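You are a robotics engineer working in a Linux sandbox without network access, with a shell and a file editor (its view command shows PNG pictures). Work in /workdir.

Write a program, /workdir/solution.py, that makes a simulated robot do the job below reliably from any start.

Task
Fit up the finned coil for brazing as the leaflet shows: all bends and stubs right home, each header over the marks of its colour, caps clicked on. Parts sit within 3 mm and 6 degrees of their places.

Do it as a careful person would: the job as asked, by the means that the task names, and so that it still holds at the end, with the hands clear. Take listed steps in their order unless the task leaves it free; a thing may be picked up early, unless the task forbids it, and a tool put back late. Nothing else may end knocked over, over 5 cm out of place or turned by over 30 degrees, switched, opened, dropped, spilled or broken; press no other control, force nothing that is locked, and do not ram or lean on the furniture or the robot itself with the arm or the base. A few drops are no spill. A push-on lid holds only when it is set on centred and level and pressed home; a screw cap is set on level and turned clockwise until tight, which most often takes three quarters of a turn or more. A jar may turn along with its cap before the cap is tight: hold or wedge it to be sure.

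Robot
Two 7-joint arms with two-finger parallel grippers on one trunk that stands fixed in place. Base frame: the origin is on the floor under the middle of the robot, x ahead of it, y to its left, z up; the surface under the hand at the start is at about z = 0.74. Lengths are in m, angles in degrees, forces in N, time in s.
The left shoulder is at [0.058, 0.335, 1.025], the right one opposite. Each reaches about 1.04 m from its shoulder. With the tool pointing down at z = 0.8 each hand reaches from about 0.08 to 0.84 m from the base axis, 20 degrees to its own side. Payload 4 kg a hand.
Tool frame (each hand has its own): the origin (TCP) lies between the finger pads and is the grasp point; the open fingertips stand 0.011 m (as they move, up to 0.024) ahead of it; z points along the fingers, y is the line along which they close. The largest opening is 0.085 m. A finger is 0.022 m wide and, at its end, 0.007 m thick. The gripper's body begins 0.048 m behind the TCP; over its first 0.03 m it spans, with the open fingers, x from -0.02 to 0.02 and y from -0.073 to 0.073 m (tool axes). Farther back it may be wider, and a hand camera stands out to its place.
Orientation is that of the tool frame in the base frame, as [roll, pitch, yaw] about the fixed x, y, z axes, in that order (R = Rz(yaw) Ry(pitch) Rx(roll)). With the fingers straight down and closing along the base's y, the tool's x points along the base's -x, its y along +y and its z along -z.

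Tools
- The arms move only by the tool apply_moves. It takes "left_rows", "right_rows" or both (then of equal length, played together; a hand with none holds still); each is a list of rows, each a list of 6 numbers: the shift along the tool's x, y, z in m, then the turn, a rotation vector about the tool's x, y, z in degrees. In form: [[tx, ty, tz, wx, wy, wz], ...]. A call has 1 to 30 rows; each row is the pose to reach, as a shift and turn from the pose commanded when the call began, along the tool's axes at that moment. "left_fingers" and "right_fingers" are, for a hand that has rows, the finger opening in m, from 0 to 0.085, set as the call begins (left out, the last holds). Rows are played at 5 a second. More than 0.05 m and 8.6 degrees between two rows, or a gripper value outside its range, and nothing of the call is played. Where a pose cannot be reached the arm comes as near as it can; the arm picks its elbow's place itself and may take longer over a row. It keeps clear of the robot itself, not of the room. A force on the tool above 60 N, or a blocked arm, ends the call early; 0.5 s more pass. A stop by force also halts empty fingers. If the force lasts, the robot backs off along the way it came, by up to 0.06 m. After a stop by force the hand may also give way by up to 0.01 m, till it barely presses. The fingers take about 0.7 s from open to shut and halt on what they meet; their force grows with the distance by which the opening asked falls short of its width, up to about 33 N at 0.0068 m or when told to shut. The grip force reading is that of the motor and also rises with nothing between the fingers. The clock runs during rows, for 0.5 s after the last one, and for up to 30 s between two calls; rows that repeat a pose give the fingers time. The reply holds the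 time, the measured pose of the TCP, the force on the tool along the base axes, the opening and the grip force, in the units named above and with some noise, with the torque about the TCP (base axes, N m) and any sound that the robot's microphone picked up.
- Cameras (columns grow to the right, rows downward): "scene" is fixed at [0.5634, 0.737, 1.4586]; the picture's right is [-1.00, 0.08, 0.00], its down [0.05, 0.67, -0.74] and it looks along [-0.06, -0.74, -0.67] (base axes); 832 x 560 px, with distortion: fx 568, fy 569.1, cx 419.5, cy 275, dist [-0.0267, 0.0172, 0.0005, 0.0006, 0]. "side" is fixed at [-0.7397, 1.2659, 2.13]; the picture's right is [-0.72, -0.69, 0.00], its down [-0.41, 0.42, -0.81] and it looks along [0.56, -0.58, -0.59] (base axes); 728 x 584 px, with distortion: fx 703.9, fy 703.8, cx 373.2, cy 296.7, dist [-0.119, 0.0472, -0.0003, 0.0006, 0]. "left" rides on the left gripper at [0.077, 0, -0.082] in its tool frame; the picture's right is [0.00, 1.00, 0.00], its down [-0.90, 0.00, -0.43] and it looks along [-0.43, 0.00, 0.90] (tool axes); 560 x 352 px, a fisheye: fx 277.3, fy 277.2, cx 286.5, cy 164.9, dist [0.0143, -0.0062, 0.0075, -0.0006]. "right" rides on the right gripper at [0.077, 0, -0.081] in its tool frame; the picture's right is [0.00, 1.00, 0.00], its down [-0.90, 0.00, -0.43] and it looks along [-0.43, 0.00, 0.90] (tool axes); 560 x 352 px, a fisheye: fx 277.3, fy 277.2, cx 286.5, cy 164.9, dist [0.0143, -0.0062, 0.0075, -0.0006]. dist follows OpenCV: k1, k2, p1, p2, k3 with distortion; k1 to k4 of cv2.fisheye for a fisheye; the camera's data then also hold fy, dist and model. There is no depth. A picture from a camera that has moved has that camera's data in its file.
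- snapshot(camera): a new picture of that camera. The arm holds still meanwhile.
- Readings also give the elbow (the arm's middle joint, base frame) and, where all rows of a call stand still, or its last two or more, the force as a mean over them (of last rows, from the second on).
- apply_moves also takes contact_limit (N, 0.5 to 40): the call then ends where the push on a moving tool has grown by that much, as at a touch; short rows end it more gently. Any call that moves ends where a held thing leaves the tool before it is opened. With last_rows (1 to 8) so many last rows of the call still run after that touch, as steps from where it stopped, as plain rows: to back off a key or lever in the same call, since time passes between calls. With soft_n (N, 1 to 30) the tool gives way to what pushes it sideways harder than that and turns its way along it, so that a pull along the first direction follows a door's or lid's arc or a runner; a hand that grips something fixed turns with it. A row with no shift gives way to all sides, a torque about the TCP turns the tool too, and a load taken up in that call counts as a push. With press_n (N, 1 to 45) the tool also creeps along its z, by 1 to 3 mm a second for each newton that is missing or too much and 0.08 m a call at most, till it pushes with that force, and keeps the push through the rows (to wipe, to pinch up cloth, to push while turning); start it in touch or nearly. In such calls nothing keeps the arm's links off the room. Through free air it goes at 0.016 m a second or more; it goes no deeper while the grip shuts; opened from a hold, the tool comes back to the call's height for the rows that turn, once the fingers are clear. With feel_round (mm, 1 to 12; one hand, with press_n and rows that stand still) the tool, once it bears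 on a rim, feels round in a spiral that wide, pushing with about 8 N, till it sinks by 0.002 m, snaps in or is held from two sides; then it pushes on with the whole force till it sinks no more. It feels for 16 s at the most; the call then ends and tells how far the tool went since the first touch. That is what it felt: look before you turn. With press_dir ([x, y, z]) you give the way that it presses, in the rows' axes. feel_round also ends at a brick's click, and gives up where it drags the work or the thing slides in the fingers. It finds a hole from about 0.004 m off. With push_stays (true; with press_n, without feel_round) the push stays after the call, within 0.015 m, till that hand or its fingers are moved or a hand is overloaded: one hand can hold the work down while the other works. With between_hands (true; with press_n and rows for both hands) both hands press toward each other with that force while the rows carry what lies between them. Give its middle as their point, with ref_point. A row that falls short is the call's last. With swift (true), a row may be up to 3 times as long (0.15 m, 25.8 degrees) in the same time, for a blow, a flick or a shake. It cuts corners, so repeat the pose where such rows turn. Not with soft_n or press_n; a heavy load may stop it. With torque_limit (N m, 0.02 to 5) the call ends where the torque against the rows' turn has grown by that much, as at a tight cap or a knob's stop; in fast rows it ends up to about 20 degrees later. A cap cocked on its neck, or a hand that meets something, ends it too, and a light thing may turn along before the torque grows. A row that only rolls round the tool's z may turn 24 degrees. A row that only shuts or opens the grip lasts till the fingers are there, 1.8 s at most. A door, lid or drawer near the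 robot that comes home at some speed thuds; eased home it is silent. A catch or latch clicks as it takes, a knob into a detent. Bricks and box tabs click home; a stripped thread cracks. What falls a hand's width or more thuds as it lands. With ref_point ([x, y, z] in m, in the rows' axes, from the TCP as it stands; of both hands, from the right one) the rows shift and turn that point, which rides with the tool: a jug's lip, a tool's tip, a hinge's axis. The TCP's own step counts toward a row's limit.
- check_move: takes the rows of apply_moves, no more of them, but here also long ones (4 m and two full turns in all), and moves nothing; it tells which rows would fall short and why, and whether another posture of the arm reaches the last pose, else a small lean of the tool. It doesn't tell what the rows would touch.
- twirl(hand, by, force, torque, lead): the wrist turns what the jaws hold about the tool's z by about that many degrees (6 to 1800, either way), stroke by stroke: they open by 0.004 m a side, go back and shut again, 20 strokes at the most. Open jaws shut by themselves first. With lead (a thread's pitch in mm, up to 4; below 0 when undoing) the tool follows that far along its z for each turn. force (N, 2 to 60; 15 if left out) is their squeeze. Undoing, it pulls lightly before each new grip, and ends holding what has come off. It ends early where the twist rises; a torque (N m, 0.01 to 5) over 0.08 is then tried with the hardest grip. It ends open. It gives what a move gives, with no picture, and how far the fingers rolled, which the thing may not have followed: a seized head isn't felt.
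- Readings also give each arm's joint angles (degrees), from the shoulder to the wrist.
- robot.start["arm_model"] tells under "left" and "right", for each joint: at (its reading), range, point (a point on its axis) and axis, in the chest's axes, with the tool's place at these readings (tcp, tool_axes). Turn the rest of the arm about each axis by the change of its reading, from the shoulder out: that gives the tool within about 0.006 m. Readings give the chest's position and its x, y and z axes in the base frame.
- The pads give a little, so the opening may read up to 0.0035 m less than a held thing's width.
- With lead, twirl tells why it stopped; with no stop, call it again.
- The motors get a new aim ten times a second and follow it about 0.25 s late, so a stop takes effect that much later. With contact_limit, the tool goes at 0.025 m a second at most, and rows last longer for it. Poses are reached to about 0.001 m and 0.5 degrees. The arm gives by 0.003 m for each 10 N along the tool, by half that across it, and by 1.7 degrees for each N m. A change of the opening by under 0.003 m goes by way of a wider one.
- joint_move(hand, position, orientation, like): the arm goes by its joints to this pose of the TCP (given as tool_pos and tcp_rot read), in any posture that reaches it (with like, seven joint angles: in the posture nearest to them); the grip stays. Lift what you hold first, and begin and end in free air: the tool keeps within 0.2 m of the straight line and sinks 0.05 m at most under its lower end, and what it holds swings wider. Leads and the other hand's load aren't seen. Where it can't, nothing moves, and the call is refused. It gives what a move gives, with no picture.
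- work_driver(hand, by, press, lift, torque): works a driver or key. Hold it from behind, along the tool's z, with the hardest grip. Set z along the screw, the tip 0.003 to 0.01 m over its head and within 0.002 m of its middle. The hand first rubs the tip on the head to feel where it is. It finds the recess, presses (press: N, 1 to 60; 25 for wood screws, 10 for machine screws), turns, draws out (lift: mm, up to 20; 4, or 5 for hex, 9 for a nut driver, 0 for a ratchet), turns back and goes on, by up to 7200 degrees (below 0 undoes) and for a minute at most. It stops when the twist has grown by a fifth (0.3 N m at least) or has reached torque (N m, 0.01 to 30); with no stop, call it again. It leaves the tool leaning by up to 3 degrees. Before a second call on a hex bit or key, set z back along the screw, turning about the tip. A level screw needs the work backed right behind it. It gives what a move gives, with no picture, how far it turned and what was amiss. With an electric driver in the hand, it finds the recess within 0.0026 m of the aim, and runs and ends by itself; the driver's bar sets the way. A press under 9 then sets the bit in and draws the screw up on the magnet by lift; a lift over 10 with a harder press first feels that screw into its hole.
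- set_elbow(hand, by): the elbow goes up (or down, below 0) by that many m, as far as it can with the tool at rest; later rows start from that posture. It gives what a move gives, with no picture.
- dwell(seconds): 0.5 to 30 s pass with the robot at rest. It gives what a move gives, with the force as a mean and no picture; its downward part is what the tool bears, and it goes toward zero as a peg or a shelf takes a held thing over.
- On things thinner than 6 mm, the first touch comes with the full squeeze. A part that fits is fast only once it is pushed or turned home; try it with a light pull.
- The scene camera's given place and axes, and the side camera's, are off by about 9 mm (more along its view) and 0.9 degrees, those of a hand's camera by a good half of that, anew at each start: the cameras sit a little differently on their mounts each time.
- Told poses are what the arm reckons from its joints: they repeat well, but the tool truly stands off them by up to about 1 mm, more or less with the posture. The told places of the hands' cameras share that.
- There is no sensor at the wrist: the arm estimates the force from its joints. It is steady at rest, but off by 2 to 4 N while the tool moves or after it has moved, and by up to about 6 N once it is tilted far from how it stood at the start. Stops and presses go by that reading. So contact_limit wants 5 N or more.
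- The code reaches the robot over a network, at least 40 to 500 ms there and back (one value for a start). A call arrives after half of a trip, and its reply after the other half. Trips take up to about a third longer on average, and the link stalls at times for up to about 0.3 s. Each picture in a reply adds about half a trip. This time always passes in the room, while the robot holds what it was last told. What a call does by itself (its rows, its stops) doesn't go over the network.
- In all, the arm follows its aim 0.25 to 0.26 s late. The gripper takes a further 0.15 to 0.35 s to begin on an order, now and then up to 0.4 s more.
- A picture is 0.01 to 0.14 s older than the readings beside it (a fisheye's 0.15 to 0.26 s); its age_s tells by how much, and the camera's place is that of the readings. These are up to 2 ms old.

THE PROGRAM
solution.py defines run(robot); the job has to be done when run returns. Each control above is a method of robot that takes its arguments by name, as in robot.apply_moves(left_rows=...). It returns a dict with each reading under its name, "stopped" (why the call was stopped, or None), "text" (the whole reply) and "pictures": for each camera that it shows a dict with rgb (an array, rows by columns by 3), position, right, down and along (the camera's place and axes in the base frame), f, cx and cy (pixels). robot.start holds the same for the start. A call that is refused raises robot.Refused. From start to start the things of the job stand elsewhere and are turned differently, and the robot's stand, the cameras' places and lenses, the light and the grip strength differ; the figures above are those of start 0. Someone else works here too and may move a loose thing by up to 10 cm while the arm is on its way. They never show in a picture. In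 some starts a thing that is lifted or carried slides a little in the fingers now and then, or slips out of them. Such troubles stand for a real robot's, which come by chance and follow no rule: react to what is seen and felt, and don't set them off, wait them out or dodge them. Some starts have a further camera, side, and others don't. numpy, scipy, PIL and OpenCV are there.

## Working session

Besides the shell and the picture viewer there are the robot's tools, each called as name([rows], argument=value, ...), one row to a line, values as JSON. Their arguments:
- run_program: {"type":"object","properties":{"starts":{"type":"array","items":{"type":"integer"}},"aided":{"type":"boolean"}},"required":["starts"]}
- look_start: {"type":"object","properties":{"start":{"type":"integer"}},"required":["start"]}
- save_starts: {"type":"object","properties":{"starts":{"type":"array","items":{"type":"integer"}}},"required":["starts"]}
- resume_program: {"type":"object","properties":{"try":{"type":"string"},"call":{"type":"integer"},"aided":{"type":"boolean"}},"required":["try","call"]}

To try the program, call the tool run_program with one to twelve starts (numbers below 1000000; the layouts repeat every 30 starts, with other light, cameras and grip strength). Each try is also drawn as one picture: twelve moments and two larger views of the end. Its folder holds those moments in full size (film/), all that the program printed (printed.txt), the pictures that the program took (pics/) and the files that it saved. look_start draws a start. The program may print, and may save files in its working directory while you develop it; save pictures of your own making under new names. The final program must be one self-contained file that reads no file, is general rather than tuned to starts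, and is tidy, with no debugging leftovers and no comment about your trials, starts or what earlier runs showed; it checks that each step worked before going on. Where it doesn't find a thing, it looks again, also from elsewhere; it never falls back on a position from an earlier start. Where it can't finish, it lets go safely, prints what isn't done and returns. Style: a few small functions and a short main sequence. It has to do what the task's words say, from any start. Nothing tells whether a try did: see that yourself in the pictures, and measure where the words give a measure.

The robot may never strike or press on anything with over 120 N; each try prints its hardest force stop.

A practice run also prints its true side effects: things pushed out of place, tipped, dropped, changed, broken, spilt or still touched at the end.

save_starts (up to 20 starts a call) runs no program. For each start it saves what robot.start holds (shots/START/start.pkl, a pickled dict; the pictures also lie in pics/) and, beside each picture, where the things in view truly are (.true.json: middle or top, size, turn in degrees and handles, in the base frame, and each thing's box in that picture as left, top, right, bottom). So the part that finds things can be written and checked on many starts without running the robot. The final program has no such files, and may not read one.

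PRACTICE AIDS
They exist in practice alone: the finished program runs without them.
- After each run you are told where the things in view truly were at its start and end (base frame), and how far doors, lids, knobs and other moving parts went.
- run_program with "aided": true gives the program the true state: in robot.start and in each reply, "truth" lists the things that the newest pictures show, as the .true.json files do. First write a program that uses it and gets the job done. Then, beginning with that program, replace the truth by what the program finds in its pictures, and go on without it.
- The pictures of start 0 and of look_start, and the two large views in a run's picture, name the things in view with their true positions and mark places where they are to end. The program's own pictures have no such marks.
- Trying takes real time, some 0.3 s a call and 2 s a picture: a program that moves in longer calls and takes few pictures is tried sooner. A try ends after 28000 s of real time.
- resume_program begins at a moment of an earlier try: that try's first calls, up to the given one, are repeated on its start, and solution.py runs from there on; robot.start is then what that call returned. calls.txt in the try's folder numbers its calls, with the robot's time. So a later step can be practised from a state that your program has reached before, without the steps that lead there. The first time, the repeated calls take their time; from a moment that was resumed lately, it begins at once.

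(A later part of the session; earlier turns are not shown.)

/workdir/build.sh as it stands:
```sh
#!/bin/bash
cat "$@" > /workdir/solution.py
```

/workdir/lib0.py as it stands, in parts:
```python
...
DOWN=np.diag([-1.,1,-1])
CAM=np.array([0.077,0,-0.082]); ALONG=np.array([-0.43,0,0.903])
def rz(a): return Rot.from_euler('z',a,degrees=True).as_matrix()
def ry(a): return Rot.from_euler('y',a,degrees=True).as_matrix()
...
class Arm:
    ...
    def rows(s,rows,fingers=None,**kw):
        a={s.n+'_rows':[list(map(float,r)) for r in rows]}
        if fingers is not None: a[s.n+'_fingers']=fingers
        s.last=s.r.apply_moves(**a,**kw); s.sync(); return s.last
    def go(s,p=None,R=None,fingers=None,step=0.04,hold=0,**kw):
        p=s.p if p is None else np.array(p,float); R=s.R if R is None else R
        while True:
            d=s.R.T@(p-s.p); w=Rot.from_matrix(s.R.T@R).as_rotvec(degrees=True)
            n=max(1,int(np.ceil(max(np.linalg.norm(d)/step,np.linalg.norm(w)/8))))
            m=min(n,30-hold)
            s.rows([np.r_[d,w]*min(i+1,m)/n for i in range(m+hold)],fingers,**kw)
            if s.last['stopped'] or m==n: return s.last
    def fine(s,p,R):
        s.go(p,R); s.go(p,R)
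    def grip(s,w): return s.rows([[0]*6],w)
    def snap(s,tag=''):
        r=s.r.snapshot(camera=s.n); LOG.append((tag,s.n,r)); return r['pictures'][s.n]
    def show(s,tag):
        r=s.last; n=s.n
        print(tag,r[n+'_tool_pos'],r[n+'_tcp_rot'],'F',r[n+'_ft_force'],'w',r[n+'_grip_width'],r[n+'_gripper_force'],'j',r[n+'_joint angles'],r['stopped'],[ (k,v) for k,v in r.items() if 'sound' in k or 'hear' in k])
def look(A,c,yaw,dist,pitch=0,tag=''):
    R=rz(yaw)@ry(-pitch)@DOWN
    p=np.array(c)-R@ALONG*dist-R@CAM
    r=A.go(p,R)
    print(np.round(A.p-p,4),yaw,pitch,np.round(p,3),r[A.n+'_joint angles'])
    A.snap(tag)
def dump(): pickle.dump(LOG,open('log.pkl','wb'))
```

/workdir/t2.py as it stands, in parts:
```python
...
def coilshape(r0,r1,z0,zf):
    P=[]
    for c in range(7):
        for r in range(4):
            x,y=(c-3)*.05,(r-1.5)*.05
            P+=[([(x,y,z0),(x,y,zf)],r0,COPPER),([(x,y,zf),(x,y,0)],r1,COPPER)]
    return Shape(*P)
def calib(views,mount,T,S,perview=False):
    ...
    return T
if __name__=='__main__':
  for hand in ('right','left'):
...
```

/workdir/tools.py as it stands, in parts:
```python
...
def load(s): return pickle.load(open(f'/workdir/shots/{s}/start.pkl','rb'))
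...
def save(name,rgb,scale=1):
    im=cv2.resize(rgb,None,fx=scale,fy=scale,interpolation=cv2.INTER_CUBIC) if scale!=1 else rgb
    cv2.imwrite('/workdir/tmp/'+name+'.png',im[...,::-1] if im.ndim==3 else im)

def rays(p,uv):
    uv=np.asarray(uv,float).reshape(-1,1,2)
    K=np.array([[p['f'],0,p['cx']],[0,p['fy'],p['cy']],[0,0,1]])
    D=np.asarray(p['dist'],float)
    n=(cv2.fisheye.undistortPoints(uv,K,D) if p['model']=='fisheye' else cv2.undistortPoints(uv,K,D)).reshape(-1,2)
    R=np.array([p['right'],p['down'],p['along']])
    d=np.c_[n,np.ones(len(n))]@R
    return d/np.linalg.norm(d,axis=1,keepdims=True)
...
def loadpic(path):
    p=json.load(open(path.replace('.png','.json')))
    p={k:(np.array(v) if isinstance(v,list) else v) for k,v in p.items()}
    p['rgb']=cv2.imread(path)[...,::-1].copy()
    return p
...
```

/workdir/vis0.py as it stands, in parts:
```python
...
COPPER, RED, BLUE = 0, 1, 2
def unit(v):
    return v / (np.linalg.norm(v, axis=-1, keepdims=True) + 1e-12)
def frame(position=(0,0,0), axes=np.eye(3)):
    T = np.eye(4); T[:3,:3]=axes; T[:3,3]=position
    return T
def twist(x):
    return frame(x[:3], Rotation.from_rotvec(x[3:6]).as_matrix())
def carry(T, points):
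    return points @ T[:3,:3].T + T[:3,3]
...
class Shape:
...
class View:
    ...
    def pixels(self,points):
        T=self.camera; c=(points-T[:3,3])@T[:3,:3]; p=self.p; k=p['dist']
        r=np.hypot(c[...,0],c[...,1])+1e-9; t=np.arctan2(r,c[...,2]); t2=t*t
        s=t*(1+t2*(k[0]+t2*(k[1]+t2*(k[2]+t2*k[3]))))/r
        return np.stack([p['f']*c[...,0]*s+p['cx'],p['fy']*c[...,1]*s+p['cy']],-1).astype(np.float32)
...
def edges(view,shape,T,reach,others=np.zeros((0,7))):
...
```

View /workdir/tmp/right.png

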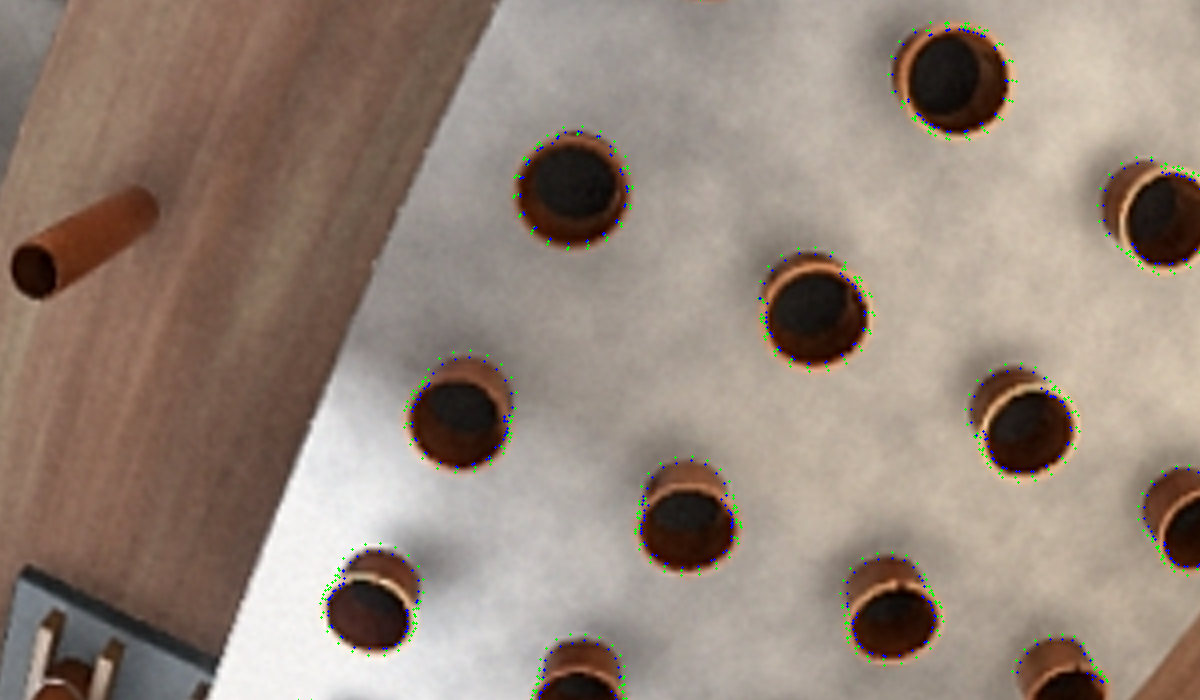

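```bash
cd /workdir; cat > t3.py <<'E'
from t2 import *
import glob
for hand in ('right','left'):
    P=[r['pictures'][n] for t,n,r in L if t=='coil' and n==hand]+[loadpic(f) for f in sorted(glob.glob(f'runs/005_start0/pics/*{hand}.png'))[:8]]
    for par in [(.009,.0100,-.014,-.0015),(.009,.0100,-.012,-.0015),(.009,.0100,-.013,-.001),(.0092,.0098,-.013,-.001),(.0087,.0100,-.013,-.001)]:
        mount=np.zeros(6); V=[View(p,mount) for p in P]
        T=frame([.575,-.002,.844],Rotation.from_euler('z',-87,degrees=True).as_matrix())
        S=coilshape(*par); print(hand,par,end=' ')
        T=calib(V,mount,T,S,par[2]==-.014)
    v=V[1]
E
python3 t3.py
```

```text
right (0.009, 0.01, -0.014, -0.0015) coil [ 0.5754 -0.0016  0.844 ] -87.39 mount mm [ 1.   -4.28 -0.89] [-0.11 -0.17 -0.15] bias -0.75 mad 0.594 15884
   view [0.35 0.05 0.46 0.42]
   view [-0.13  0.02 -0.34  0.48]
   view [-0.04  0.11 -3.25  0.13]
   view [ 0.01 -0.33 -0.96  0.12]
   view [ 0.01 -0.15 -3.99 -0.2 ]
   view [-0.16 -0.15  1.27  0.29]
   view [ 0.46 -0.22  0.95  0.31]
   view [-0.45 -0.23  5.64 -0.39]
   view [-0.1  -0.45  0.9  -0.66]
   view [-0.01  0.67  4.48  0.2 ]
   view [-0.32  0.09  2.33 -0.58]
   view [ 0.26 -0.27 -1.94 -0.18]
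   view [ 0.04  0.34 -0.8  -0.08]
right (0.009, 0.01, -0.012, -0.0015) coil [ 0.5754 -0.0016  0.844 ] -87.4 mount mm [ 0.97 -4.11 -1.53] [-0.13 -0.16 -0.14] bias -0.58 mad 0.635 15954
right (0.009, 0.01, -0.013, -0.001) coil [ 0.5754 -0.0016  0.844 ] -87.38 mount mm [ 0.99 -4.27 -1.28] [-0.15 -0.17 -0.16] bias -0.66 mad 0.603 16365
right (0.0092, 0.0098, -0.013, -0.001) coil [ 0.5754 -0.0016  0.844 ] -87.36 mount mm [ 0.95 -4.62 -0.76] [-0.19 -0.16 -0.18] bias -0.64 mad 0.536 17366
right (0.0087, 0.01, -0.013, -0.001) coil [ 0.5754 -0.0016  0.844 ] -87.44 mount mm [ 1.05 -3.71 -1.68] [-0.05 -0.19 -0.11] bias -0.58 mad 0.631 15612
left (0.009, 0.01, -0.014, -0.0015) coil [ 0.5751 -0.0017  0.844 ] -87.04 mount mm [-1.01 -2.69  4.12] [ 0.07  0.27 -0.64] bias -1.25 mad 0.56 15869
   view [ 0.06  0.52 -0.37  0.24]
   view [-0.17 -0.23 -2.09  0.17]
   view [-0.09 -0.08 -0.88  0.23]
   view [-0.32  0.04  0.86 -0.29]
   view [ 0.08  0.13  0.06 -0.1 ]
   view [-0.45  0.11  0.41 -0.81]
   view [ 0.52 -0.18  1.63  0.44]
   view [-0.14  0.13  1.14 -0.16]
   view [ 0.    0.09  0.31 -0.14]
   view [ 0.05 -0.04  0.25  0.26]
   view [ 0.02 -0.08 -0.54 -0.05]
   view [ 0.18  0.14 -0.34  0.52]
   view [ 0.05 -0.1   1.29 -0.12]
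left (0.009, 0.01, -0.012, -0.0015) coil [ 0.575  -0.0017  0.844 ] -87.04 mount mm [-0.84 -2.75  3.36] [-0.02  0.23 -0.64] bias -1.05 mad 0.598 15954
left (0.009, 0.01, -0.013, -0.001) coil [ 0.575  -0.0017  0.844 ] -87.04 mount mm [-0.96 -2.72  3.68] [ 0.02  0.26 -0.64] bias -1.17 mad 0.571 16371
left (0.0092, 0.0098, -0.013, -0.001) coil [ 0.575  -0.0017  0.844 ] -87.07 mount mm [-0.81 -3.3   4.27] [-0.08  0.23 -0.63] bias -1.16 mad 0.529 17432
left (0.0087, 0.01, -0.013, -0.001) coil [ 0.5751 -0.0016  0.844 ] -86.98 mount mm [-1.08 -2.13  3.28] [ 0.12  0.29 -0.69] bias -1.06 mad 0.573 15614
```

```bash
cd /workdir; cat > e2.py <<'E'
def run(robot):
    A=Arm(robot,'right'); B=Arm(robot,'left')
    C=np.array([0.5751,-0.0017,0.844]); Y=-87.05
    def sock(c,r): return C+rz(Y)@np.array([(c-3)*.05,(r-1.5)*.05,0])
    Ro=rz(20)@ry(-65)@DOWN; st=np.array([0.5,0.05,1.0])
    A.go([0.35,-0.2,1.05],Ro)
    Ro=rz(45)@ry(-65)@DOWN
    A.go(st-[0,0,0.03]-Ro@ALONG*0.2-Ro@CAM,Ro); A.show('obs')
    R=rz(89)@DOWN
    B.go([0.413,0.367,0.9],R,fingers=0.04)
    B.fine([0.413,0.367,0.80],R); B.show('at')
    B.grip(0); B.show('grip')
    B.go([0.413,0.367,1.0]); B.show('up')
    B.fine(st,rz(135)@DOWN); B.rows([[0]*6]*2); B.show('st'); A.snap('held'); B.snap('held')
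    A.go([0.35,-0.3,1.1])
    R=rz(Y+180)@DOWN
    t=(sock(0,3)+sock(1,3))/2
    B.go(t+[0,0,0.1],R)
    for dx,dy in [(4,0),(3,0),(2,0),(0,3),(0,2),(0,0)]:
        p=t+rz(Y)@np.array([dx,dy,0])/1000
        B.fine(p+[0,0,0.058],R); B.show(f'-- {dx} {dy} {np.round(p,4)}')
        if dx==dy==0: B.snap('hover')
        r=B.go(p+[0,0,0.030],R,step=0.003,contact_limit=12); B.show('down')
        r=robot.dwell(seconds=0.5); print(r['left_ft_force'],r['left_tool_pos'])
        if dx==dy==0: break
        B.go(p+[0,0,0.058],R); B.show('back')
    for k in range(6):
        r=B.rows([[0,0,0.0015,0,0,0]]+[[0,0,0.0015,0,0,0]]*2); B.show('push')
    print(r['text'])
    B.grip(0.035); B.show('open')
    B.go(t+[0,0,0.1],R); B.snap('after')
    dump()
E
./build.sh lib0.py e2.py
```

```text
(no output)
```

run_program(starts=[0])

```text
start 0: the program ran to its end; ended at 65 s after 53 calls; force stops 0; side effects: none; picture: runs/007_start0/film.png
truly, at the start (base frame, m): finned coil middle [0.575, -0.002, 0.792], turned -87.0 degrees; short bend middle [0.413, 0.367, 0.776], turned -91.0 degrees; short bend middle [0.411, 0.267, 0.776], turned -91.0 degrees; short bend middle [0.475, 0.366, 0.776], turned -91.0 degrees; short bend middle [0.473, 0.266, 0.776], turned -91.0 degrees; short bend middle [0.537, 0.365, 0.776], turned -91.0 degrees; short bend middle [0.535, 0.265, 0.776], turned -91.0 degrees; short bend middle [0.599, 0.365, 0.776], turned -91.0 degrees; short bend middle [0.597, 0.265, 0.776], turned -91.0 degrees; short bend middle [0.661, 0.364, 0.776], turned -91.0 degrees; short bend middle [0.659, 0.264, 0.776], turned -91.0 degrees; long bend middle [0.429, -0.294, 0.776], turned -88.0 degrees; long bend middle [0.487, -0.292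, 0.776], turned -88.0 degrees; stub tube middle [0.668, -0.516, 0.771], turned 80.0 degrees; stub tube middle [0.395, -0.093, 0.771], turned 73.0 degrees; stub tube middle [0.382, -0.416, 0.771], turned 134.0 degrees
truly, at the end (base frame, m): finned coil middle [0.575, -0.002, 0.792], turned -87.0 degrees; short bend middle [0.644, 0.126, 0.857], turned -87.0 degrees; short bend middle [0.411, 0.267, 0.776], turned -91.0 degrees; short bend middle [0.475, 0.366, 0.776], turned -91.0 degrees; short bend middle [0.473, 0.266, 0.776], turned -91.0 degrees; short bend middle [0.537, 0.365, 0.776], turned -91.0 degrees; short bend middle [0.535, 0.265, 0.776], turned -91.0 degrees; short bend middle [0.599, 0.365, 0.776], turned -91.0 degrees; short bend middle [0.597, 0.265, 0.776], turned -91.0 degrees; short bend middle [0.661, 0.364, 0.776], turned -91.0 degrees; short bend middle [0.659, 0.264, 0.776], turned -91.0 degrees; long bend middle [0.429, -0.294, 0.776], turned -88.0 degrees; long bend middle [0.487, -0.292, 0.776], turned -88.0 degrees; stub tube middle [0.668, -0.516, 0.771], turned 80.0 degrees; stub tube middle [0.395, -0.093, 0.771], turned 73.0 degrees; stub tube middle [0.382, -0.416, 0.771], turned 134.0 degrees
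ped in row 10 (left hand): the force on the tool changed by as much as was asked; the commanded pose now lies on the row's line, as far along as the tool got []
[-1.7, 0.5, 2.6] [0.6449, 0.1271, 0.881]
back [0.646, 0.1275, 0.9014] [-179.7, 0.4, -87.6] F [-0.8, -0.1, -1.5] w 0.0152 32.5 j [8.1, 51.9, -27.1, 56.8, 22.3, 75.6, 56.1] None []
-- 0 0 [0.6436 0.127  0.844 ] [0.6433, 0.1275, 0.9013] [-179.9, -0.1, -87.2] F [0.9, -0.4, 0.9] w 0.0152 32.4 j [7.7, 51.6, -27.3, 57.5, 21.8, 75.1, 55.8] None []
down [0.644, 0.127, 0.8808] [-179.5, -0.2, -87.1] F [-1.2, 2.2, 9.9] w 0.0152 32.9 j [7.6, 52.5, -26.9, 59.7, 22.2, 71.8, 55.2] None []
[-1.0, 2.0, 9.7] [0.644, 0.127, 0.8808]
push [0.644, 0.127, 0.8807] [-179.5, -0.2, -87.1] F [-2.0, 2.6, 12.5] w 0.0152 32.5 j [7.7, 52.5, -26.9, 59.8, 22.3, 71.7, 55.2] None []
push [0.644, 0.127, 0.8807] [-179.4, -0.2, -87.1] F [-2.6, 2.6, 14.0] w 0.0152 32.8 j [7.7, 52.5, -26.9, 59.8, 22.3, 71.7, 55.1] None []
push [0.644, 0.127, 0.8807] [-179.4, -0.2, -87.1] F [-3.8, 2.9, 16.8] w 0.0152 33.4 j [7.7, 52.4, -26.9, 59.9, 22.3, 71.6, 55.1] None []
push [0.644, 0.1269, 0.8807] [-179.4, -0.2, -87.1] F [-4.2, 3.0, 18.0] w 0.0152 32.7 j [7.7, 52.4, -26.8, 59.9, 22.3, 71.6, 55.1] None []
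push [0.644, 0.1269, 0.8806] [-179.3, -0.2, -87.1] F [-5.1, 3.5, 20.8] w 0.0152 32.9 j [7.7, 52.4, -26.8, 59.9, 22.3, 71.5, 55.1] None []
push [0.644, 0.1269, 0.8806] [-179.3, -0.2, -87.1] F [-5.6, 3.8, 22.0] w 0.0152 33.1 j [7.7, 52.4, -26.8, 59.9, 22.3, 71.5, 55.1] None []
time_s: 62.3
left_tool_pos: [0.644, 0.1269, 0.8806]
left_tcp_rot: [-179.3, -0.2, -87.1]
left_ft_force: [-5.6, 3.8, 22.0]
left_mean force: [-5.65, 3.76, 22.01]
left_wrist_torque: [0.15, -0.2, 0.19]
left_grip_width: 0.0152
left_gripper_force: 33.1
left_joint angles: [7.7, 52.4, -26.8, 59.9, 22.3, 71.5, 55.1]
left_elbow: [0.3901, 0.292, 1.2841]
right_tool_pos: [0.3493, -0.2997, 1.1]
right_tcp_rot: [177.1, 52.2, -165.7]
right_ft_force: [2.2, 2.1, 1.5]
right_mean force: [1.98, 2.14, 1.38]
right_wrist_torque: [-0.25, 0.43, 0.1]
right_grip_width: 0.0852
right_gripper_force: 0.0
right_joint angles: [-92.0, 56.0, -156.5, 138.7, 64.2, 66.0, 114.9]
right_elbow: [0.03, -0.6761, 1.2622]
left joints allow a turn about the tool's z of: [130.0, -260.0]
chest position: [-0.0005, 0.0001, 1.0248]
chest axes: [[1.0, 0.0, 0.0006], [0.0, 1.0, 0.0], [-0.0006, 0.0, 1.0]]
open [0.6437, 0.127, 0.8808] [-179.3, -0.2, -87.1] F [0.5, -1.1, 0.1] w 0.0352 0.0 j [7.7, 52.2, -26.8, 60.2, 22.2, 71.4, 55.0] None []
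```

```bash
cd /workdir; d=$(ls -d runs/* | tail -1); cut -c1-135 $d/printed.txt | head -42
```

```text
obs [0.3642, -0.1976, 1.0561] [177.2, 52.0, -165.4] F [0.9, 2.4, 1.7] w 0.0852 0.2 j [-86.0, 31.1, -146.9, 144.8, 80.3, 47.3, 84.5] Non
at [0.4139, 0.3673, 0.7996] [-179.9, 0.0, -91.0] F [0.6, -0.6, 0.3] w 0.04 0.0 j [-23.7, 32.8, -23.8, 121.9, 26.1, 30.0, 71.4] None []
grip [0.4141, 0.3679, 0.7999] [-179.9, -0.3, -91.0] F [-0.3, -0.7, 0.1] w 0.0156 32.9 j [-24.3, 32.9, -24.2, 121.9, 25.8, 30.0, 71.9] N
up [0.4125, 0.3666, 1.0007] [-179.8, -0.2, -90.9] F [-0.2, -0.8, -0.8] w 0.0156 32.4 j [-36.7, 12.2, -36.4, 104.2, 7.6, 66.0, 88.7] Non
st [0.5004, 0.0502, 1.0002] [179.7, 0.1, -45.2] F [1.3, -0.8, -2.0] w 0.0156 32.0 j [19.3, 33.1, -23.1, 72.2, 12.4, 77.2, 3.5] None []
-- 4 0 [0.6438 0.123  0.844 ] [0.6438, 0.1236, 0.9033] [-179.8, -0.4, -87.4] F [0.0, -0.7, -1.0] w 0.0156 32.6 j [7.6, 51.8, -28.5, 57.
down [0.6439, 0.1229, 0.895] [-180.0, -0.1, -87.1] F [1.4, 0.3, 1.3] w 0.0156 32.4 j [7.9, 52.5, -28.1, 57.2, 22.7, 75.0, 55.0] stopped
[1.1, -0.3, 0.7] [0.6432, 0.1238, 0.8947]
back [0.6434, 0.1243, 0.901] [180.0, 0.2, -87.0] F [0.0, 0.4, -0.9] w 0.0156 33.0 j [8.1, 52.1, -28.0, 56.8, 22.7, 75.9, 55.0] None []
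-- 3 0 [0.6437 0.124  0.844 ] [0.6433, 0.1242, 0.9025] [-179.9, -0.1, -87.0] F [0.2, -0.7, -0.6] w 0.0156 33.3 j [7.8, 51.9, -28.2, 57.
down [0.6433, 0.1245, 0.8948] [-180.0, -0.1, -87.0] F [-0.6, -1.5, 0.7] w 0.0156 33.1 j [7.8, 52.3, -28.0, 57.7, 22.5, 74.6, 55.0] stop
[-0.4, -1.5, 0.3] [0.6433, 0.1244, 0.8948]
back [0.6441, 0.1239, 0.9017] [179.8, 0.4, -87.0] F [1.0, -1.2, -1.4] w 0.0156 33.1 j [8.3, 52.3, -27.8, 56.0, 22.5, 76.6, 55.2] None [
-- 2 0 [0.6437 0.125  0.844 ] [0.6439, 0.1249, 0.9023] [179.6, -0.1, -87.0] F [-0.2, 0.0, -0.9] w 0.0156 33.3 j [7.8, 52.2, -28.1, 56.2
down [0.6442, 0.1267, 0.8811] [-179.7, 0.3, -87.1] F [-0.1, 2.4, 1.8] w 0.0152 33.3 j [7.8, 52.8, -27.3, 59.1, 23.0, 72.6, 54.8] stoppe
[1.1, 3.6, 1.5] [0.644, 0.1266, 0.8811]
back [0.6436, 0.1236, 0.9029] [179.9, 0.0, -87.0] F [0.3, -0.2, -1.6] w 0.0152 32.8 j [8.1, 52.1, -27.7, 56.4, 22.1, 76.1, 55.4] None [
-- 0 3 [0.6466 0.1271 0.844 ] [0.647, 0.1266, 0.9016] [-179.7, 0.0, -87.5] F [-0.8, -0.6, -1.9] w 0.0152 32.5 j [7.8, 52.1, -27.7, 56.6
down [0.6444, 0.1273, 0.8807] [179.9, -0.2, -87.0] F [-5.6, 2.4, 8.8] w 0.0152 33.1 j [7.5, 53.0, -27.4, 58.7, 22.4, 72.9, 55.3] None [
[-5.4, 2.4, 8.8] [0.6444, 0.1273, 0.8807]
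back [0.6482, 0.1269, 0.895] [-179.9, 0.0, -86.9] F [0.9, -1.0, -1.9] w 0.0152 32.9 j [7.9, 52.7, -27.3, 56.5, 22.2, 75.2, 55.7] None [
-- 0 2 [0.6456 0.1271 0.844 ] [0.6455, 0.1272, 0.9022] [-179.9, 0.0, -86.9] F [0.3, -0.6, -0.2] w 0.0152 32.7 j [7.9, 51.9, -27.5, 56.7
down [0.6449, 0.1271, 0.881] [179.4, -0.1, -87.1] F [-1.8, 0.8, 2.5] w 0.0152 32.5 j [7.8, 53.4, -27.1, 57.7, 22.1, 73.9, 55.7] stopped
[-1.7, 0.5, 2.6] [0.6449, 0.1271, 0.881]
back [0.646, 0.1275, 0.9014] [-179.7, 0.4, -87.6] F [-0.8, -0.1, -1.5] w 0.0152 32.5 j [8.1, 51.9, -27.1, 56.8, 22.3, 75.6, 56.1] None 
-- 0 0 [0.6436 0.127  0.844 ] [0.6433, 0.1275, 0.9013] [-179.9, -0.1, -87.2] F [0.9, -0.4, 0.9] w 0.0152 32.4 j [7.7, 51.6, -27.3, 57.5
down [0.644, 0.127, 0.8808] [-179.5, -0.2, -87.1] F [-1.2, 2.2, 9.9] w 0.0152 32.9 j [7.6, 52.5, -26.9, 59.7, 22.2, 71.8, 55.2] None []
[-1.0, 2.0, 9.7] [0.644, 0.127, 0.8808]
push [0.644, 0.127, 0.8807] [-179.5, -0.2, -87.1] F [-2.0, 2.6, 12.5] w 0.0152 32.5 j [7.7, 52.5, -26.9, 59.8, 22.3, 71.7, 55.2] None [
push [0.644, 0.127, 0.8807] [-179.4, -0.2, -87.1] F [-2.6, 2.6, 14.0] w 0.0152 32.8 j [7.7, 52.5, -26.9, 59.8, 22.3, 71.7, 55.1] None [
push [0.644, 0.127, 0.8807] [-179.4, -0.2, -87.1] F [-3.8, 2.9, 16.8] w 0.0152 33.4 j [7.7, 52.4, -26.9, 59.9, 22.3, 71.6, 55.1] None [
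push [0.644, 0.1269, 0.8807] [-179.4, -0.2, -87.1] F [-4.2, 3.0, 18.0] w 0.0152 32.7 j [7.7, 52.4, -26.8, 59.9, 22.3, 71.6, 55.1] None 
push [0.644, 0.1269, 0.8806] [-179.3, -0.2, -87.1] F [-5.1, 3.5, 20.8] w 0.0152 32.9 j [7.7, 52.4, -26.8, 59.9, 22.3, 71.5, 55.1] None 
push [0.644, 0.1269, 0.8806] [-179.3, -0.2, -87.1] F [-5.6, 3.8, 22.0] w 0.0152 33.1 j [7.7, 52.4, -26.8, 59.9, 22.3, 71.5, 55.1] None 
time_s: 62.3
left_tool_pos: [0.644, 0.1269, 0.8806]
left_tcp_rot: [-179.3, -0.2, -87.1]
left_ft_force: [-5.6, 3.8, 22.0]
left_mean force: [-5.65, 3.76, 22.01]
left_wrist_torque: [0.15, -0.2, 0.19]
left_grip_width: 0.0152
left_gripper_force: 33.1
```

```bash
cd /workdir; python3 -c "
from tools import *
L=pickle.load(open('runs/007_start0/log.pkl','rb'))
ims=[r['pictures'][n]['rgb'] for t,n,r in L]
save('a',np.vstack([np.hstack(ims[i:i+2]) for i in (0,2)]),1.5)
"
```

```text
(no output)
```

View /workdir/tmp/a.png

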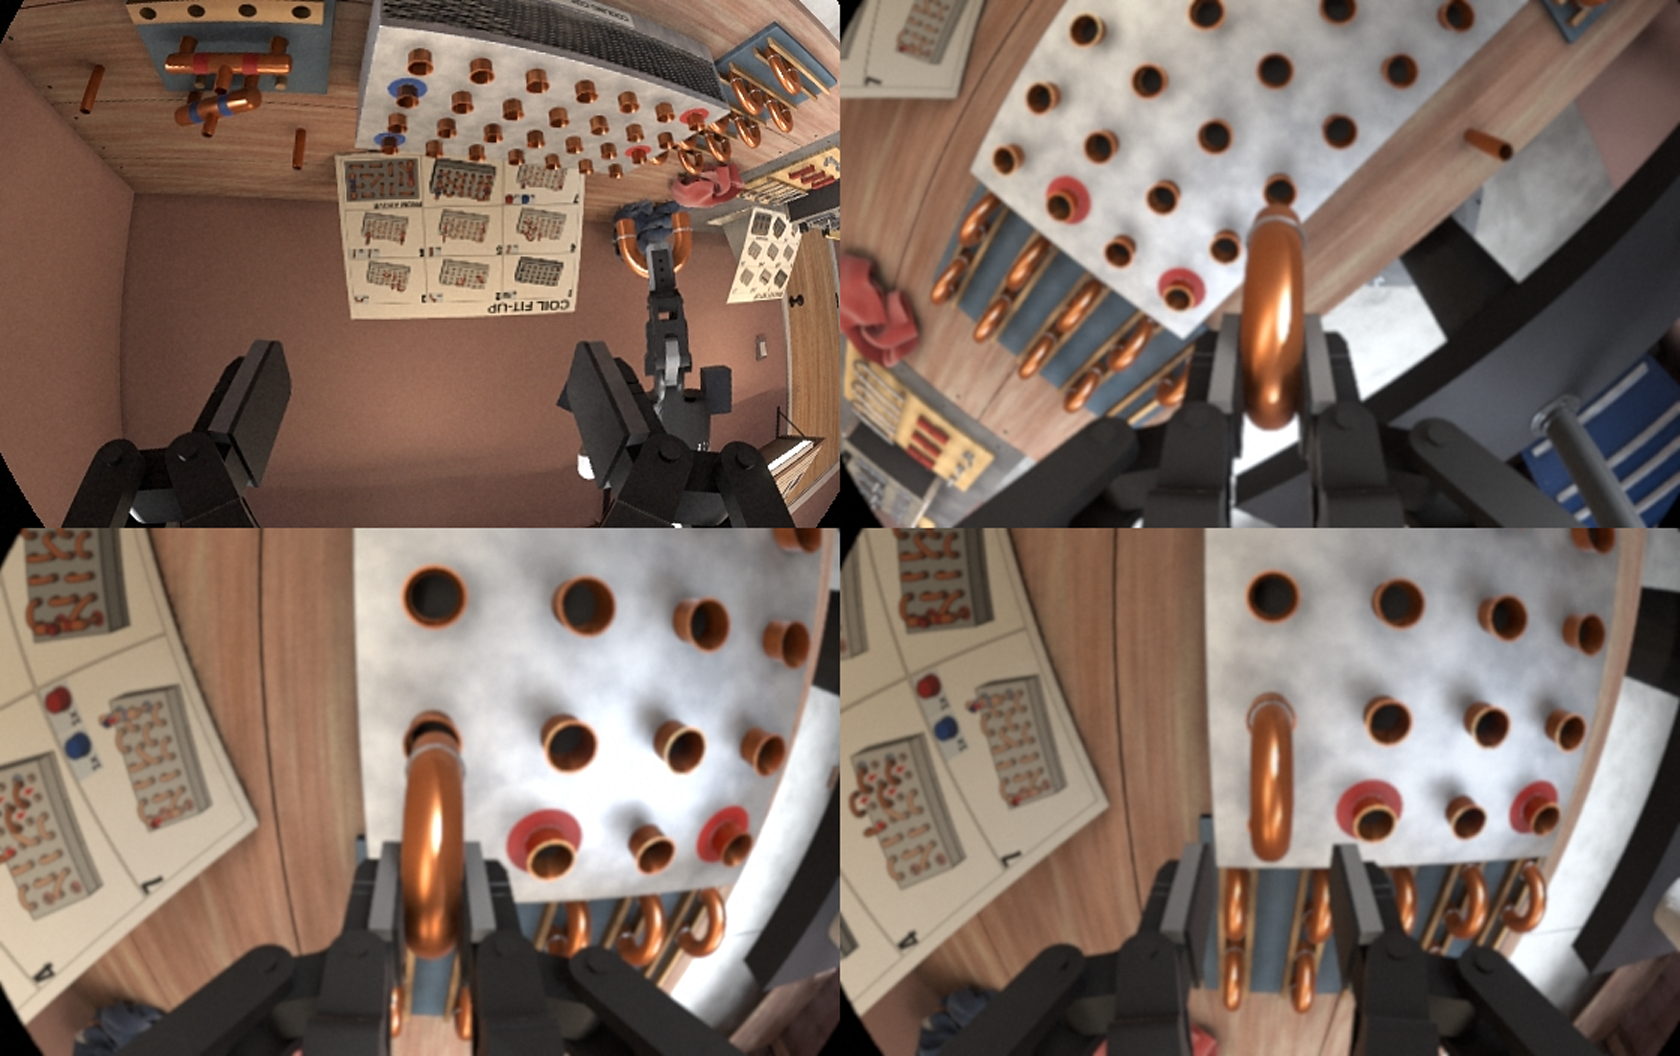

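```bash
cd /workdir
cat > t4.py <<'E'
from tools import *
from vis0 import *
import vis0,glob
from t2 import L
def Rz(a): return Rotation.from_euler('z',a,degrees=True).as_matrix()
def pts(shape,T,eye):
    c=shape.curves; centre=carry(T,c[:,:3]); n=unit(np.cross(c[:,3:6]@T[:3,:3].T,unit(centre-eye))); n=np.r_[n,-n]
    return np.tile(centre,(2,1))+n*np.tile(c[:,6],2)[:,None]
def fitshape(views,make,par,T,free=range(6),mount=None,bias=True,name='a',others=np.zeros((0,7))):
    par=np.array(par,float)
    for reach in [10,8,6,4,3,3,3,3]:
        S=make(par); Ss=[]
        for i in range(len(par)):
            q=par.copy(); q[i]+=1e-7; Ss.append(make(q))
        J=[];r=[];W=[]
        for v in views:
            X,n,off,px,w=edges(v,S,T,reach,others); C=v.camera
            if not len(X): continue
            A=pts(S,T,C[:3,3]); from scipy.spatial import cKDTree
            idx=cKDTree(A).query(X)[1]
            Jp=np.array([((pts(s,T,C[:3,3])[idx]-A[idx])*n).sum(1)/1e-7 for s in Ss]).T
            Jc=np.c_[n,np.cross(X-T[:3,3],n)][:,list(free)]
            Jm=-np.c_[n@C[:3,:3],np.cross(X-C[:3,3],n)@C[:3,:3]]*(mount is not None)
            J.append(np.c_[np.c_[Jc,Jp,Jm]/px[:,None],np.ones(len(X))*bias]); r.append(off); W.append(w)
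        J=np.vstack(J);r=np.concatenate(r);W=np.concatenate(W); x=np.zeros(J.shape[1])
        for k in range(4):
            w=W/(1+((r-J@x)/(reach/4))**2)
            x=np.linalg.solve(J.T@(J*w[:,None])+np.eye(len(x))*10,J.T@(w*r))
        d=np.zeros(6); nf=len(list(free)); d[list(free)]=x[:nf]
        T=frame(T[:3,3]+d[:3],twist(d)[:3,:3]@T[:3,:3]); par+=x[nf:nf+len(par)]
        if mount is not None: mount+=x[-7:-1]
    e=r-J@x
    print(name,np.round(T[:3,3],4),np.round(Rotation.from_matrix(T[:3,:3]).as_euler('xyz',degrees=True),1),'par',np.round(par*1e3,2),'bias',round(x[-1],2),'mad',round(np.median(abs(e[W>.5])),2), '' if mount is None else (np.round(mount[:3]*1e3,2),np.round(np.degrees(mount[3:]),2)))
    ims=[]
    for v in views[:6]:
        X,n,off,px,w=edges(v,S,T,3,others)
        if not len(X): continue
        uv=v.pixels(X); c=(uv.max(0)+uv.min(0))/2; k=min(6,250/np.ptp(uv,axis=0).max())
        im=cv2.warpAffine(v.p['rgb'],np.array([[k,0,135-k*c[0]],[0,k,135-k*c[1]]]),(270,270),flags=cv2.INTER_CUBIC)
        im=np.clip(im*1.4,0,255).astype(np.uint8)
        for q in uv: cv2.circle(im,tuple(np.round((q-c)*k+135).astype(int)),0,(0,255,0),-1)
        ims.append(im)
    ims+=[np.zeros((270,270,3),np.uint8)]*(6-len(ims))
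    SHEET.append(np.hstack(ims))
    return T
SHEET=[]
def coil(p):
    P=[]
    for c in range(7):
        for r in range(4):
            x,y=(c-3)*.05,(r-1.5)*.05
            P+=[([(x,y,-p[2]),(x,y,-.001)],p[0],COPPER),([(x,y,-.001),(x,y,0)],p[1],COPPER)]
    return Shape(*P)
def header(col):
    def make(p):
        r,l,h,rf,rn,hn=p
        return Shape(([(-l,0,0),(-.036,0,0)],r,COPPER),([(-.033,0,0),(-.019,0,0)],r,col),([(-.016,0,0),(.016,0,0)],r,COPPER),([(.019,0,0),(.033,0,0)],r,col),([(.036,0,0),(l,0,0)],r,COPPER),
          ([(-.05,0,-h),(-.05,0,-.008)],rf,COPPER),([(.05,0,-h),(.05,0,-.008)],rf,COPPER),([(0,0,.008),(0,0,hn)],rn,COPPER))
    return make
def bend(half):
    def make(p):
        r,R,h=p; a=np.linspace(0,np.pi/2,6)
        side=[(half,0,0)]+[(half-R+R*np.cos(t),0,h-R+R*np.sin(t)) for t in a]
        path=side+[(-x,y,z) for x,y,z in side[::-1]]
        return Shape((path,r,COPPER))
    return make
def cap(col):
    return lambda p: Shape(([(0,0,0),(0,0,p[3])],p[0],col),([(0,0,p[3]),(0,0,p[2])],p[1],col))
if __name__=='__main__':
    M={}
    for hand in ('right','left'):
        P=[r['pictures'][n] for t,n,r in L if t=='coil' and n==hand]+[loadpic(f) for f in sorted(glob.glob(f'runs/005_start0/pics/*{hand}.png'))[:8]]
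        M[hand]=m=np.zeros(6)
        fitshape([View(p,m) for p in P],coil,[.0092,.0098,.014],frame([.575,-.002,.844],Rz(-87)),(0,1,5),m,name='coil')
    SHEET.clear()
    H=[View(r['pictures'][n],M[n]) for t,n,r in L if t=='hdr']; Cp=[View(r['pictures'][n],M[n]) for t,n,r in L if t=='cap']; B=[View(r['pictures'][n],M[n]) for t,n,r in L if t=='bend']
    def tr(vs,uvs):
        A=np.zeros((3,3)); b=np.zeros(3)
        for v,uv in zip(vs,uvs):
            C=v.camera; p=dict(v.p,right=C[:3,0],down=C[:3,1],along=C[:3,2]); d=rays(p,[uv])[0]; Mx=np.eye(3)-np.outer(d,d); A+=Mx; b+=Mx@C[:3,3]
        return np.linalg.solve(A,b)
    print('red top',tr(H,[(303,219),(268,218),(250,199),(254,197)]),'blue top',tr(H,[(189,111),(323,73),(398,141)]))
    print('blue cap',tr([H[0],H[1],H[4],Cp[0],Cp[2]],[(452,190),(337,286),(92,104),(292,238),(390,177)]),'red cap',tr(Cp,[(165,127),(187,190),(251,223)]))
    pickle.dump(M,open('tmp/M0.pkl','wb'))
E
python3 t4.py
```

```text
coil [ 0.5754 -0.0016  0.844 ] [  0.    0.  -87.4] par [ 9.82  9.79 13.4 ] bias -1.0 mad 0.47 (array([ 1.04, -4.8 , -0.36]), array([-0.19, -0.18, -0.2 ]))
coil [ 0.5751 -0.0016  0.844 ] [  0.   0. -87.] par [10.59 10.47 13.45] bias -2.11 mad 0.32 (array([-0.94, -3.32,  4.73]), array([-0.03,  0.26, -0.7 ]))
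red top [ 0.61120102 -0.32750075  0.81021651] blue top [ 0.70374418 -0.3589665   0.81432634]
blue cap [ 0.49062248 -0.39326903  0.77080265] red cap [ 0.38632679 -0.47946048  0.75086018]
```

```bash
cd /workdir; cat > t5.py <<'E'
from t4 import *
M=pickle.load(open('tmp/M0.pkl','rb'))
H=[View(r['pictures'][n],M[n]) for t,n,r in L if t=='hdr']; Cp=[View(r['pictures'][n],M[n]) for t,n,r in L if t=='cap']; B=[View(r['pictures'][n],M[n]) for t,n,r in L if t=='bend']
fitshape(H,header(RED),[.011,.065,.026,.009,.008,.035],frame([.6112,-.3275,.775],Rz(92)),name='red')
fitshape(H,header(BLUE),[.014,.065,.029,.009,.008,.038],frame([.7037,-.359,.776],Rz(-58)),name='blue')
fitshape(Cp+H[1:4],bend(.03536),[.008,.025,.046],frame([.487,-.292,.749],Rz(92)),(0,1,5),name='long')
fitshape(B,bend(.025),[.008,.024,.046],frame([.473,.266,.749],Rz(89)),(0,1,5),name='short')
fitshape(Cp,cap(RED),[.0105,.009,.014,.003],frame([.3863,-.4795,.74]),(0,1),name='redcap',bias=False)
fitshape([H[0],H[1],H[4]]+Cp,cap(BLUE),[.0105,.009,.014,.003],frame([.4906,-.3933,.758]),(0,1,2),name='bluecap',bias=False)
save('a',np.vstack(SHEET))
E
python3 t5.py
```

```text
red [ 0.6107 -0.3272  0.7767] [-0.2 -0.1 92. ] par [10.72 64.45 29.52  9.54  6.33 34.89] bias 0.07 mad 0.6 
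blue [ 0.7026 -0.3551  0.7767] [  2.4   5.3 -56.5] par [13.49 63.49 33.22  8.94  7.26 36.56] bias 0.1 mad 0.7 
long [ 0.4879 -0.2918  0.749 ] [ 0.   0.  91.9] par [ 7.9  24.68 45.43] bias -0.21 mad 0.49 
short [0.4738 0.2666 0.749 ] [ 0.   0.  89.4] par [ 7.62 24.83 46.56] bias -0.0 mad 0.52 
redcap [ 0.3873 -0.4791  0.74  ] [0. 0. 0.] par [11.07 10.22 16.96  3.62] bias 0.0 mad 0.45 
bluecap [ 0.4907 -0.3934  0.7603] [0. 0. 0.] par [12.51 10.58 16.65 -0.  ] bias 0.0 mad 0.61 
```

View /workdir/tmp/a.png

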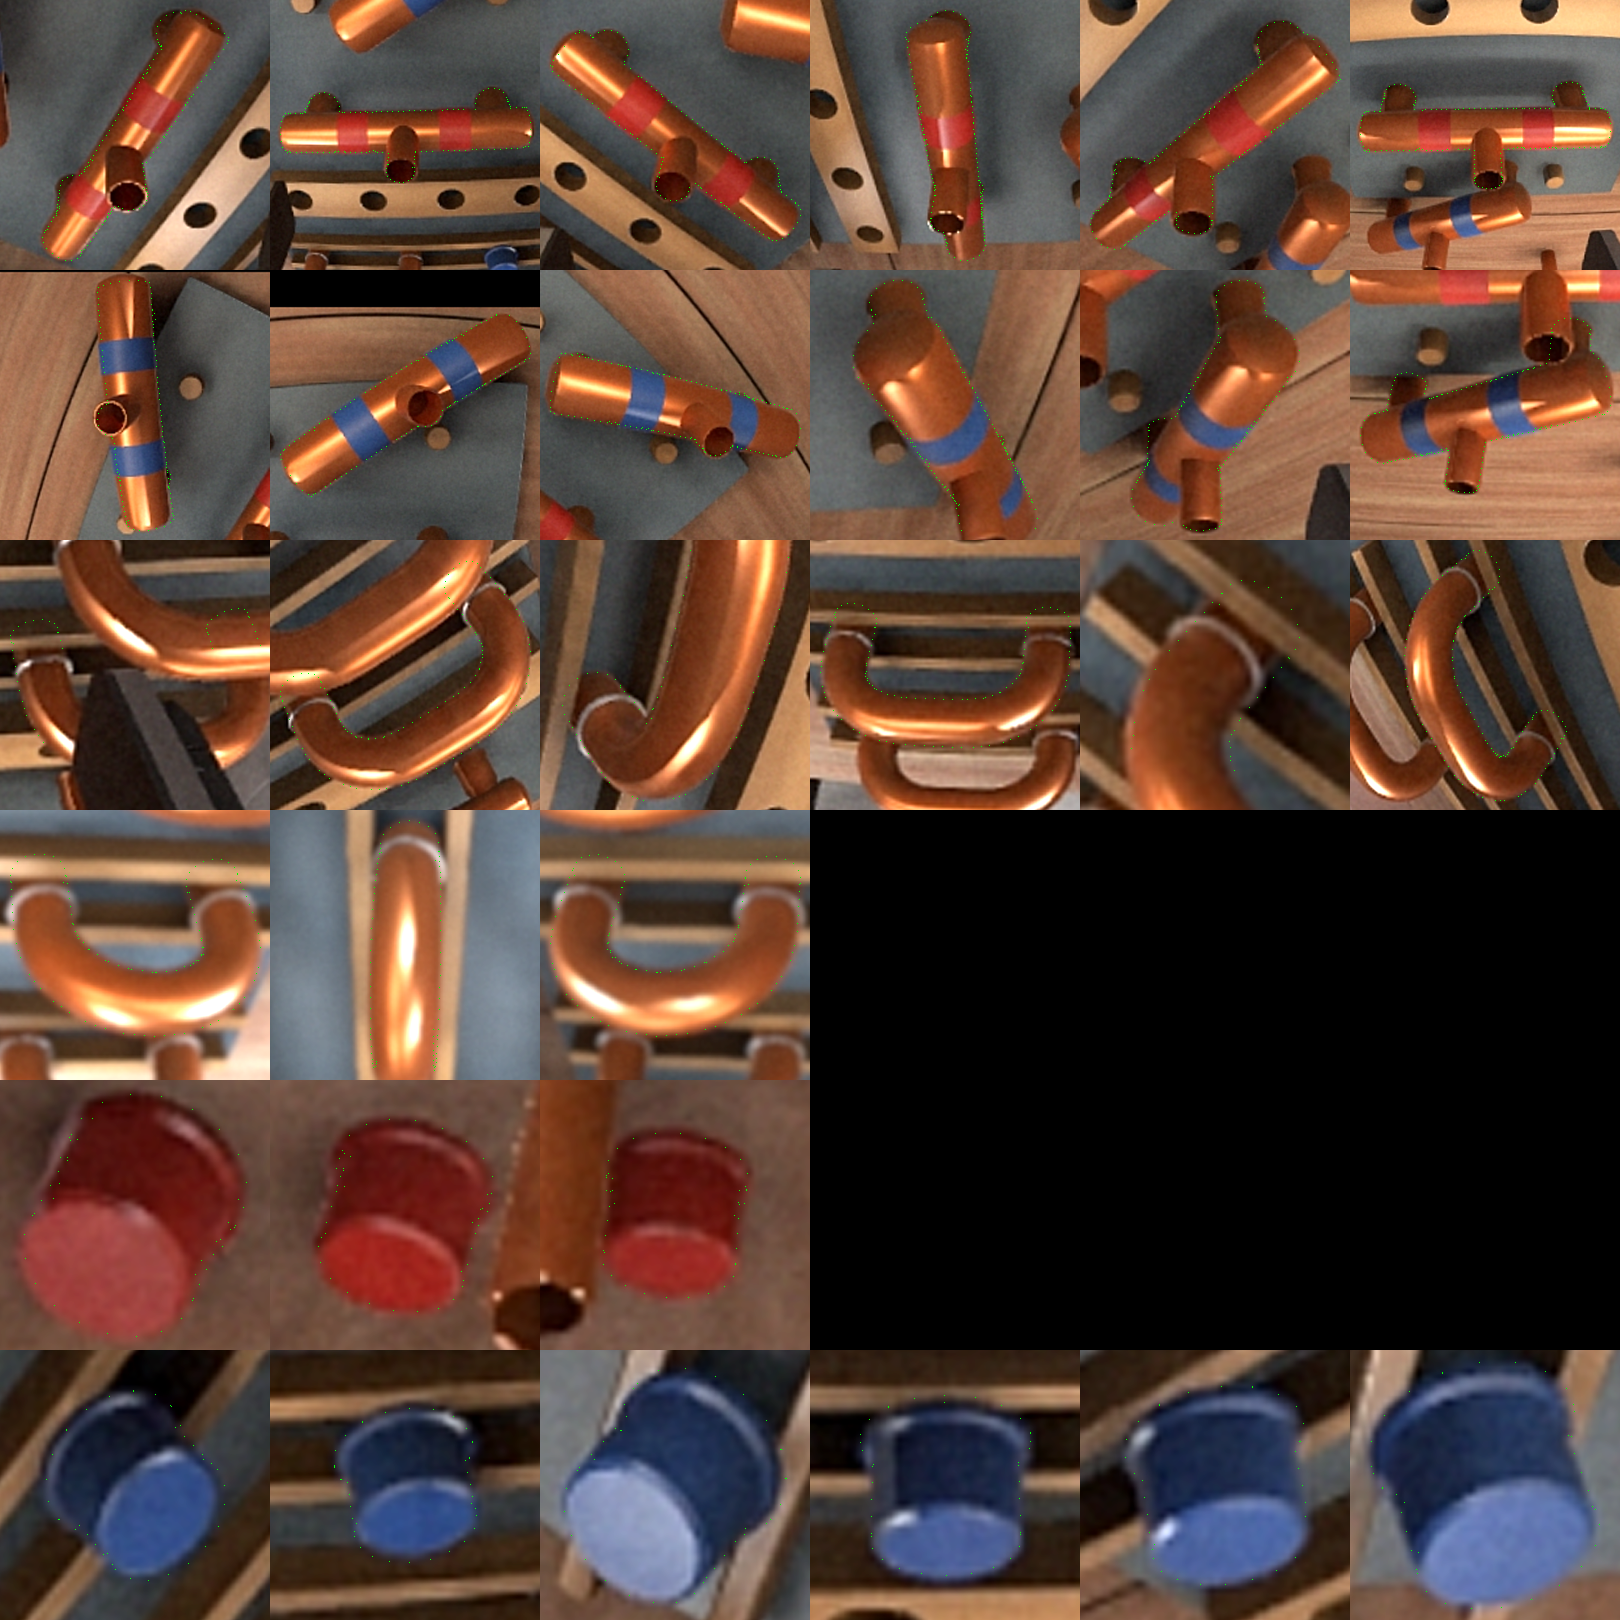

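```bash
cd /workdir; cat > e3.py <<'E'
def run(robot):
    A=Arm(robot,'right'); B=Arm(robot,'left')
    B.go([0.3,0.45,1.07])
    C=np.array([0.5754,-0.0016,0.844]); Y=-87.3
    def sock(c,r): return C+rz(Y)@np.array([(c-3)*.05,(r-1.5)*.05,0])
    def pick(p,R,w):
        A.go([p[0],p[1],0.99],R,fingers=w); A.go(np.array(p)+[0,0,0.04],R); A.snap('pre'); A.fine(p,R); A.grip(0); A.show('grip'); A.go([p[0],p[1],0.99],R)
    def tries(t,R,offs,hi,lo,lim=12):
        A.go([t[0],t[1],0.99],R)
        for dx,dy in offs:
            p=np.array([t[0],t[1],0])+rz(Y)@np.array([dx,dy,0])/1000
            A.fine(p+[0,0,hi],R); A.show(f'-- {dx} {dy} {np.round(p,4)}')
            if dx==dy==0: A.snap('hover')
            A.go(p+[0,0,lo],R,step=0.003,contact_limit=lim); A.show('down')
            if dx==dy==0: break
            A.go(p+[0,0,hi],R); A.show('back')
    def push(n):
        for k in range(n):
            r=A.rows([[0,0,0.003,0,0,0]]*3); A.show('push'); print([l for l in r['text'].split('\n') if not l.startswith(('left','right','chest','time'))])
    R=rz(-90)@DOWN
    pick([0.395,-0.093,0.80],R,0.04)
    tries(sock(6,3),R,[(3,0),(2,0),(0,0)],0.912,0.884); push(1); A.grip(0.035); A.go(A.p+[0,0,0.09])
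    pick([0.382,-0.416,0.80],R,0.04)
    tries(sock(6,1),R,[(0,0)],0.912,0.884); push(1); A.grip(0.035); A.go(A.p+[0,0,0.09]); A.snap('stubs')
    Rh=rz(-56.5)@ry(5.3)
    pick(np.array([0.7026,-0.3551,0.7767])+Rh@[0,0,0.015],Rh@DOWN,0.05)
    R=rz(Y+90)@DOWN
    tries(sock(6,2),R,[(3,0),(2,0),(0,3),(0,2),(0,0)],0.95,0.915); push(3); A.grip(0.05); A.go(A.p+[0,0,0.07]); A.snap('header')
    R=rz(-178)@DOWN
    pick([0.4907,-0.3934,0.7870],rz(-88)@DOWN,0.04)
    tries(sock(6,2),rz(-88)@DOWN,[(3,0),(2,0),(0,0)],0.985,0.955,8); push(5); A.grip(0.04); A.go(A.p+[0,0,0.05]); A.snap('cap')
    for yaw,pitch in [(-180,0),(-240,10),(-270,25),(-300,30)]:
        look(A,[*sock(6,2)[:2],0.92],yaw,0.24,pitch,'final')
    dump()
E
./build.sh lib0.py e3.py
```

```text
(no output)
```

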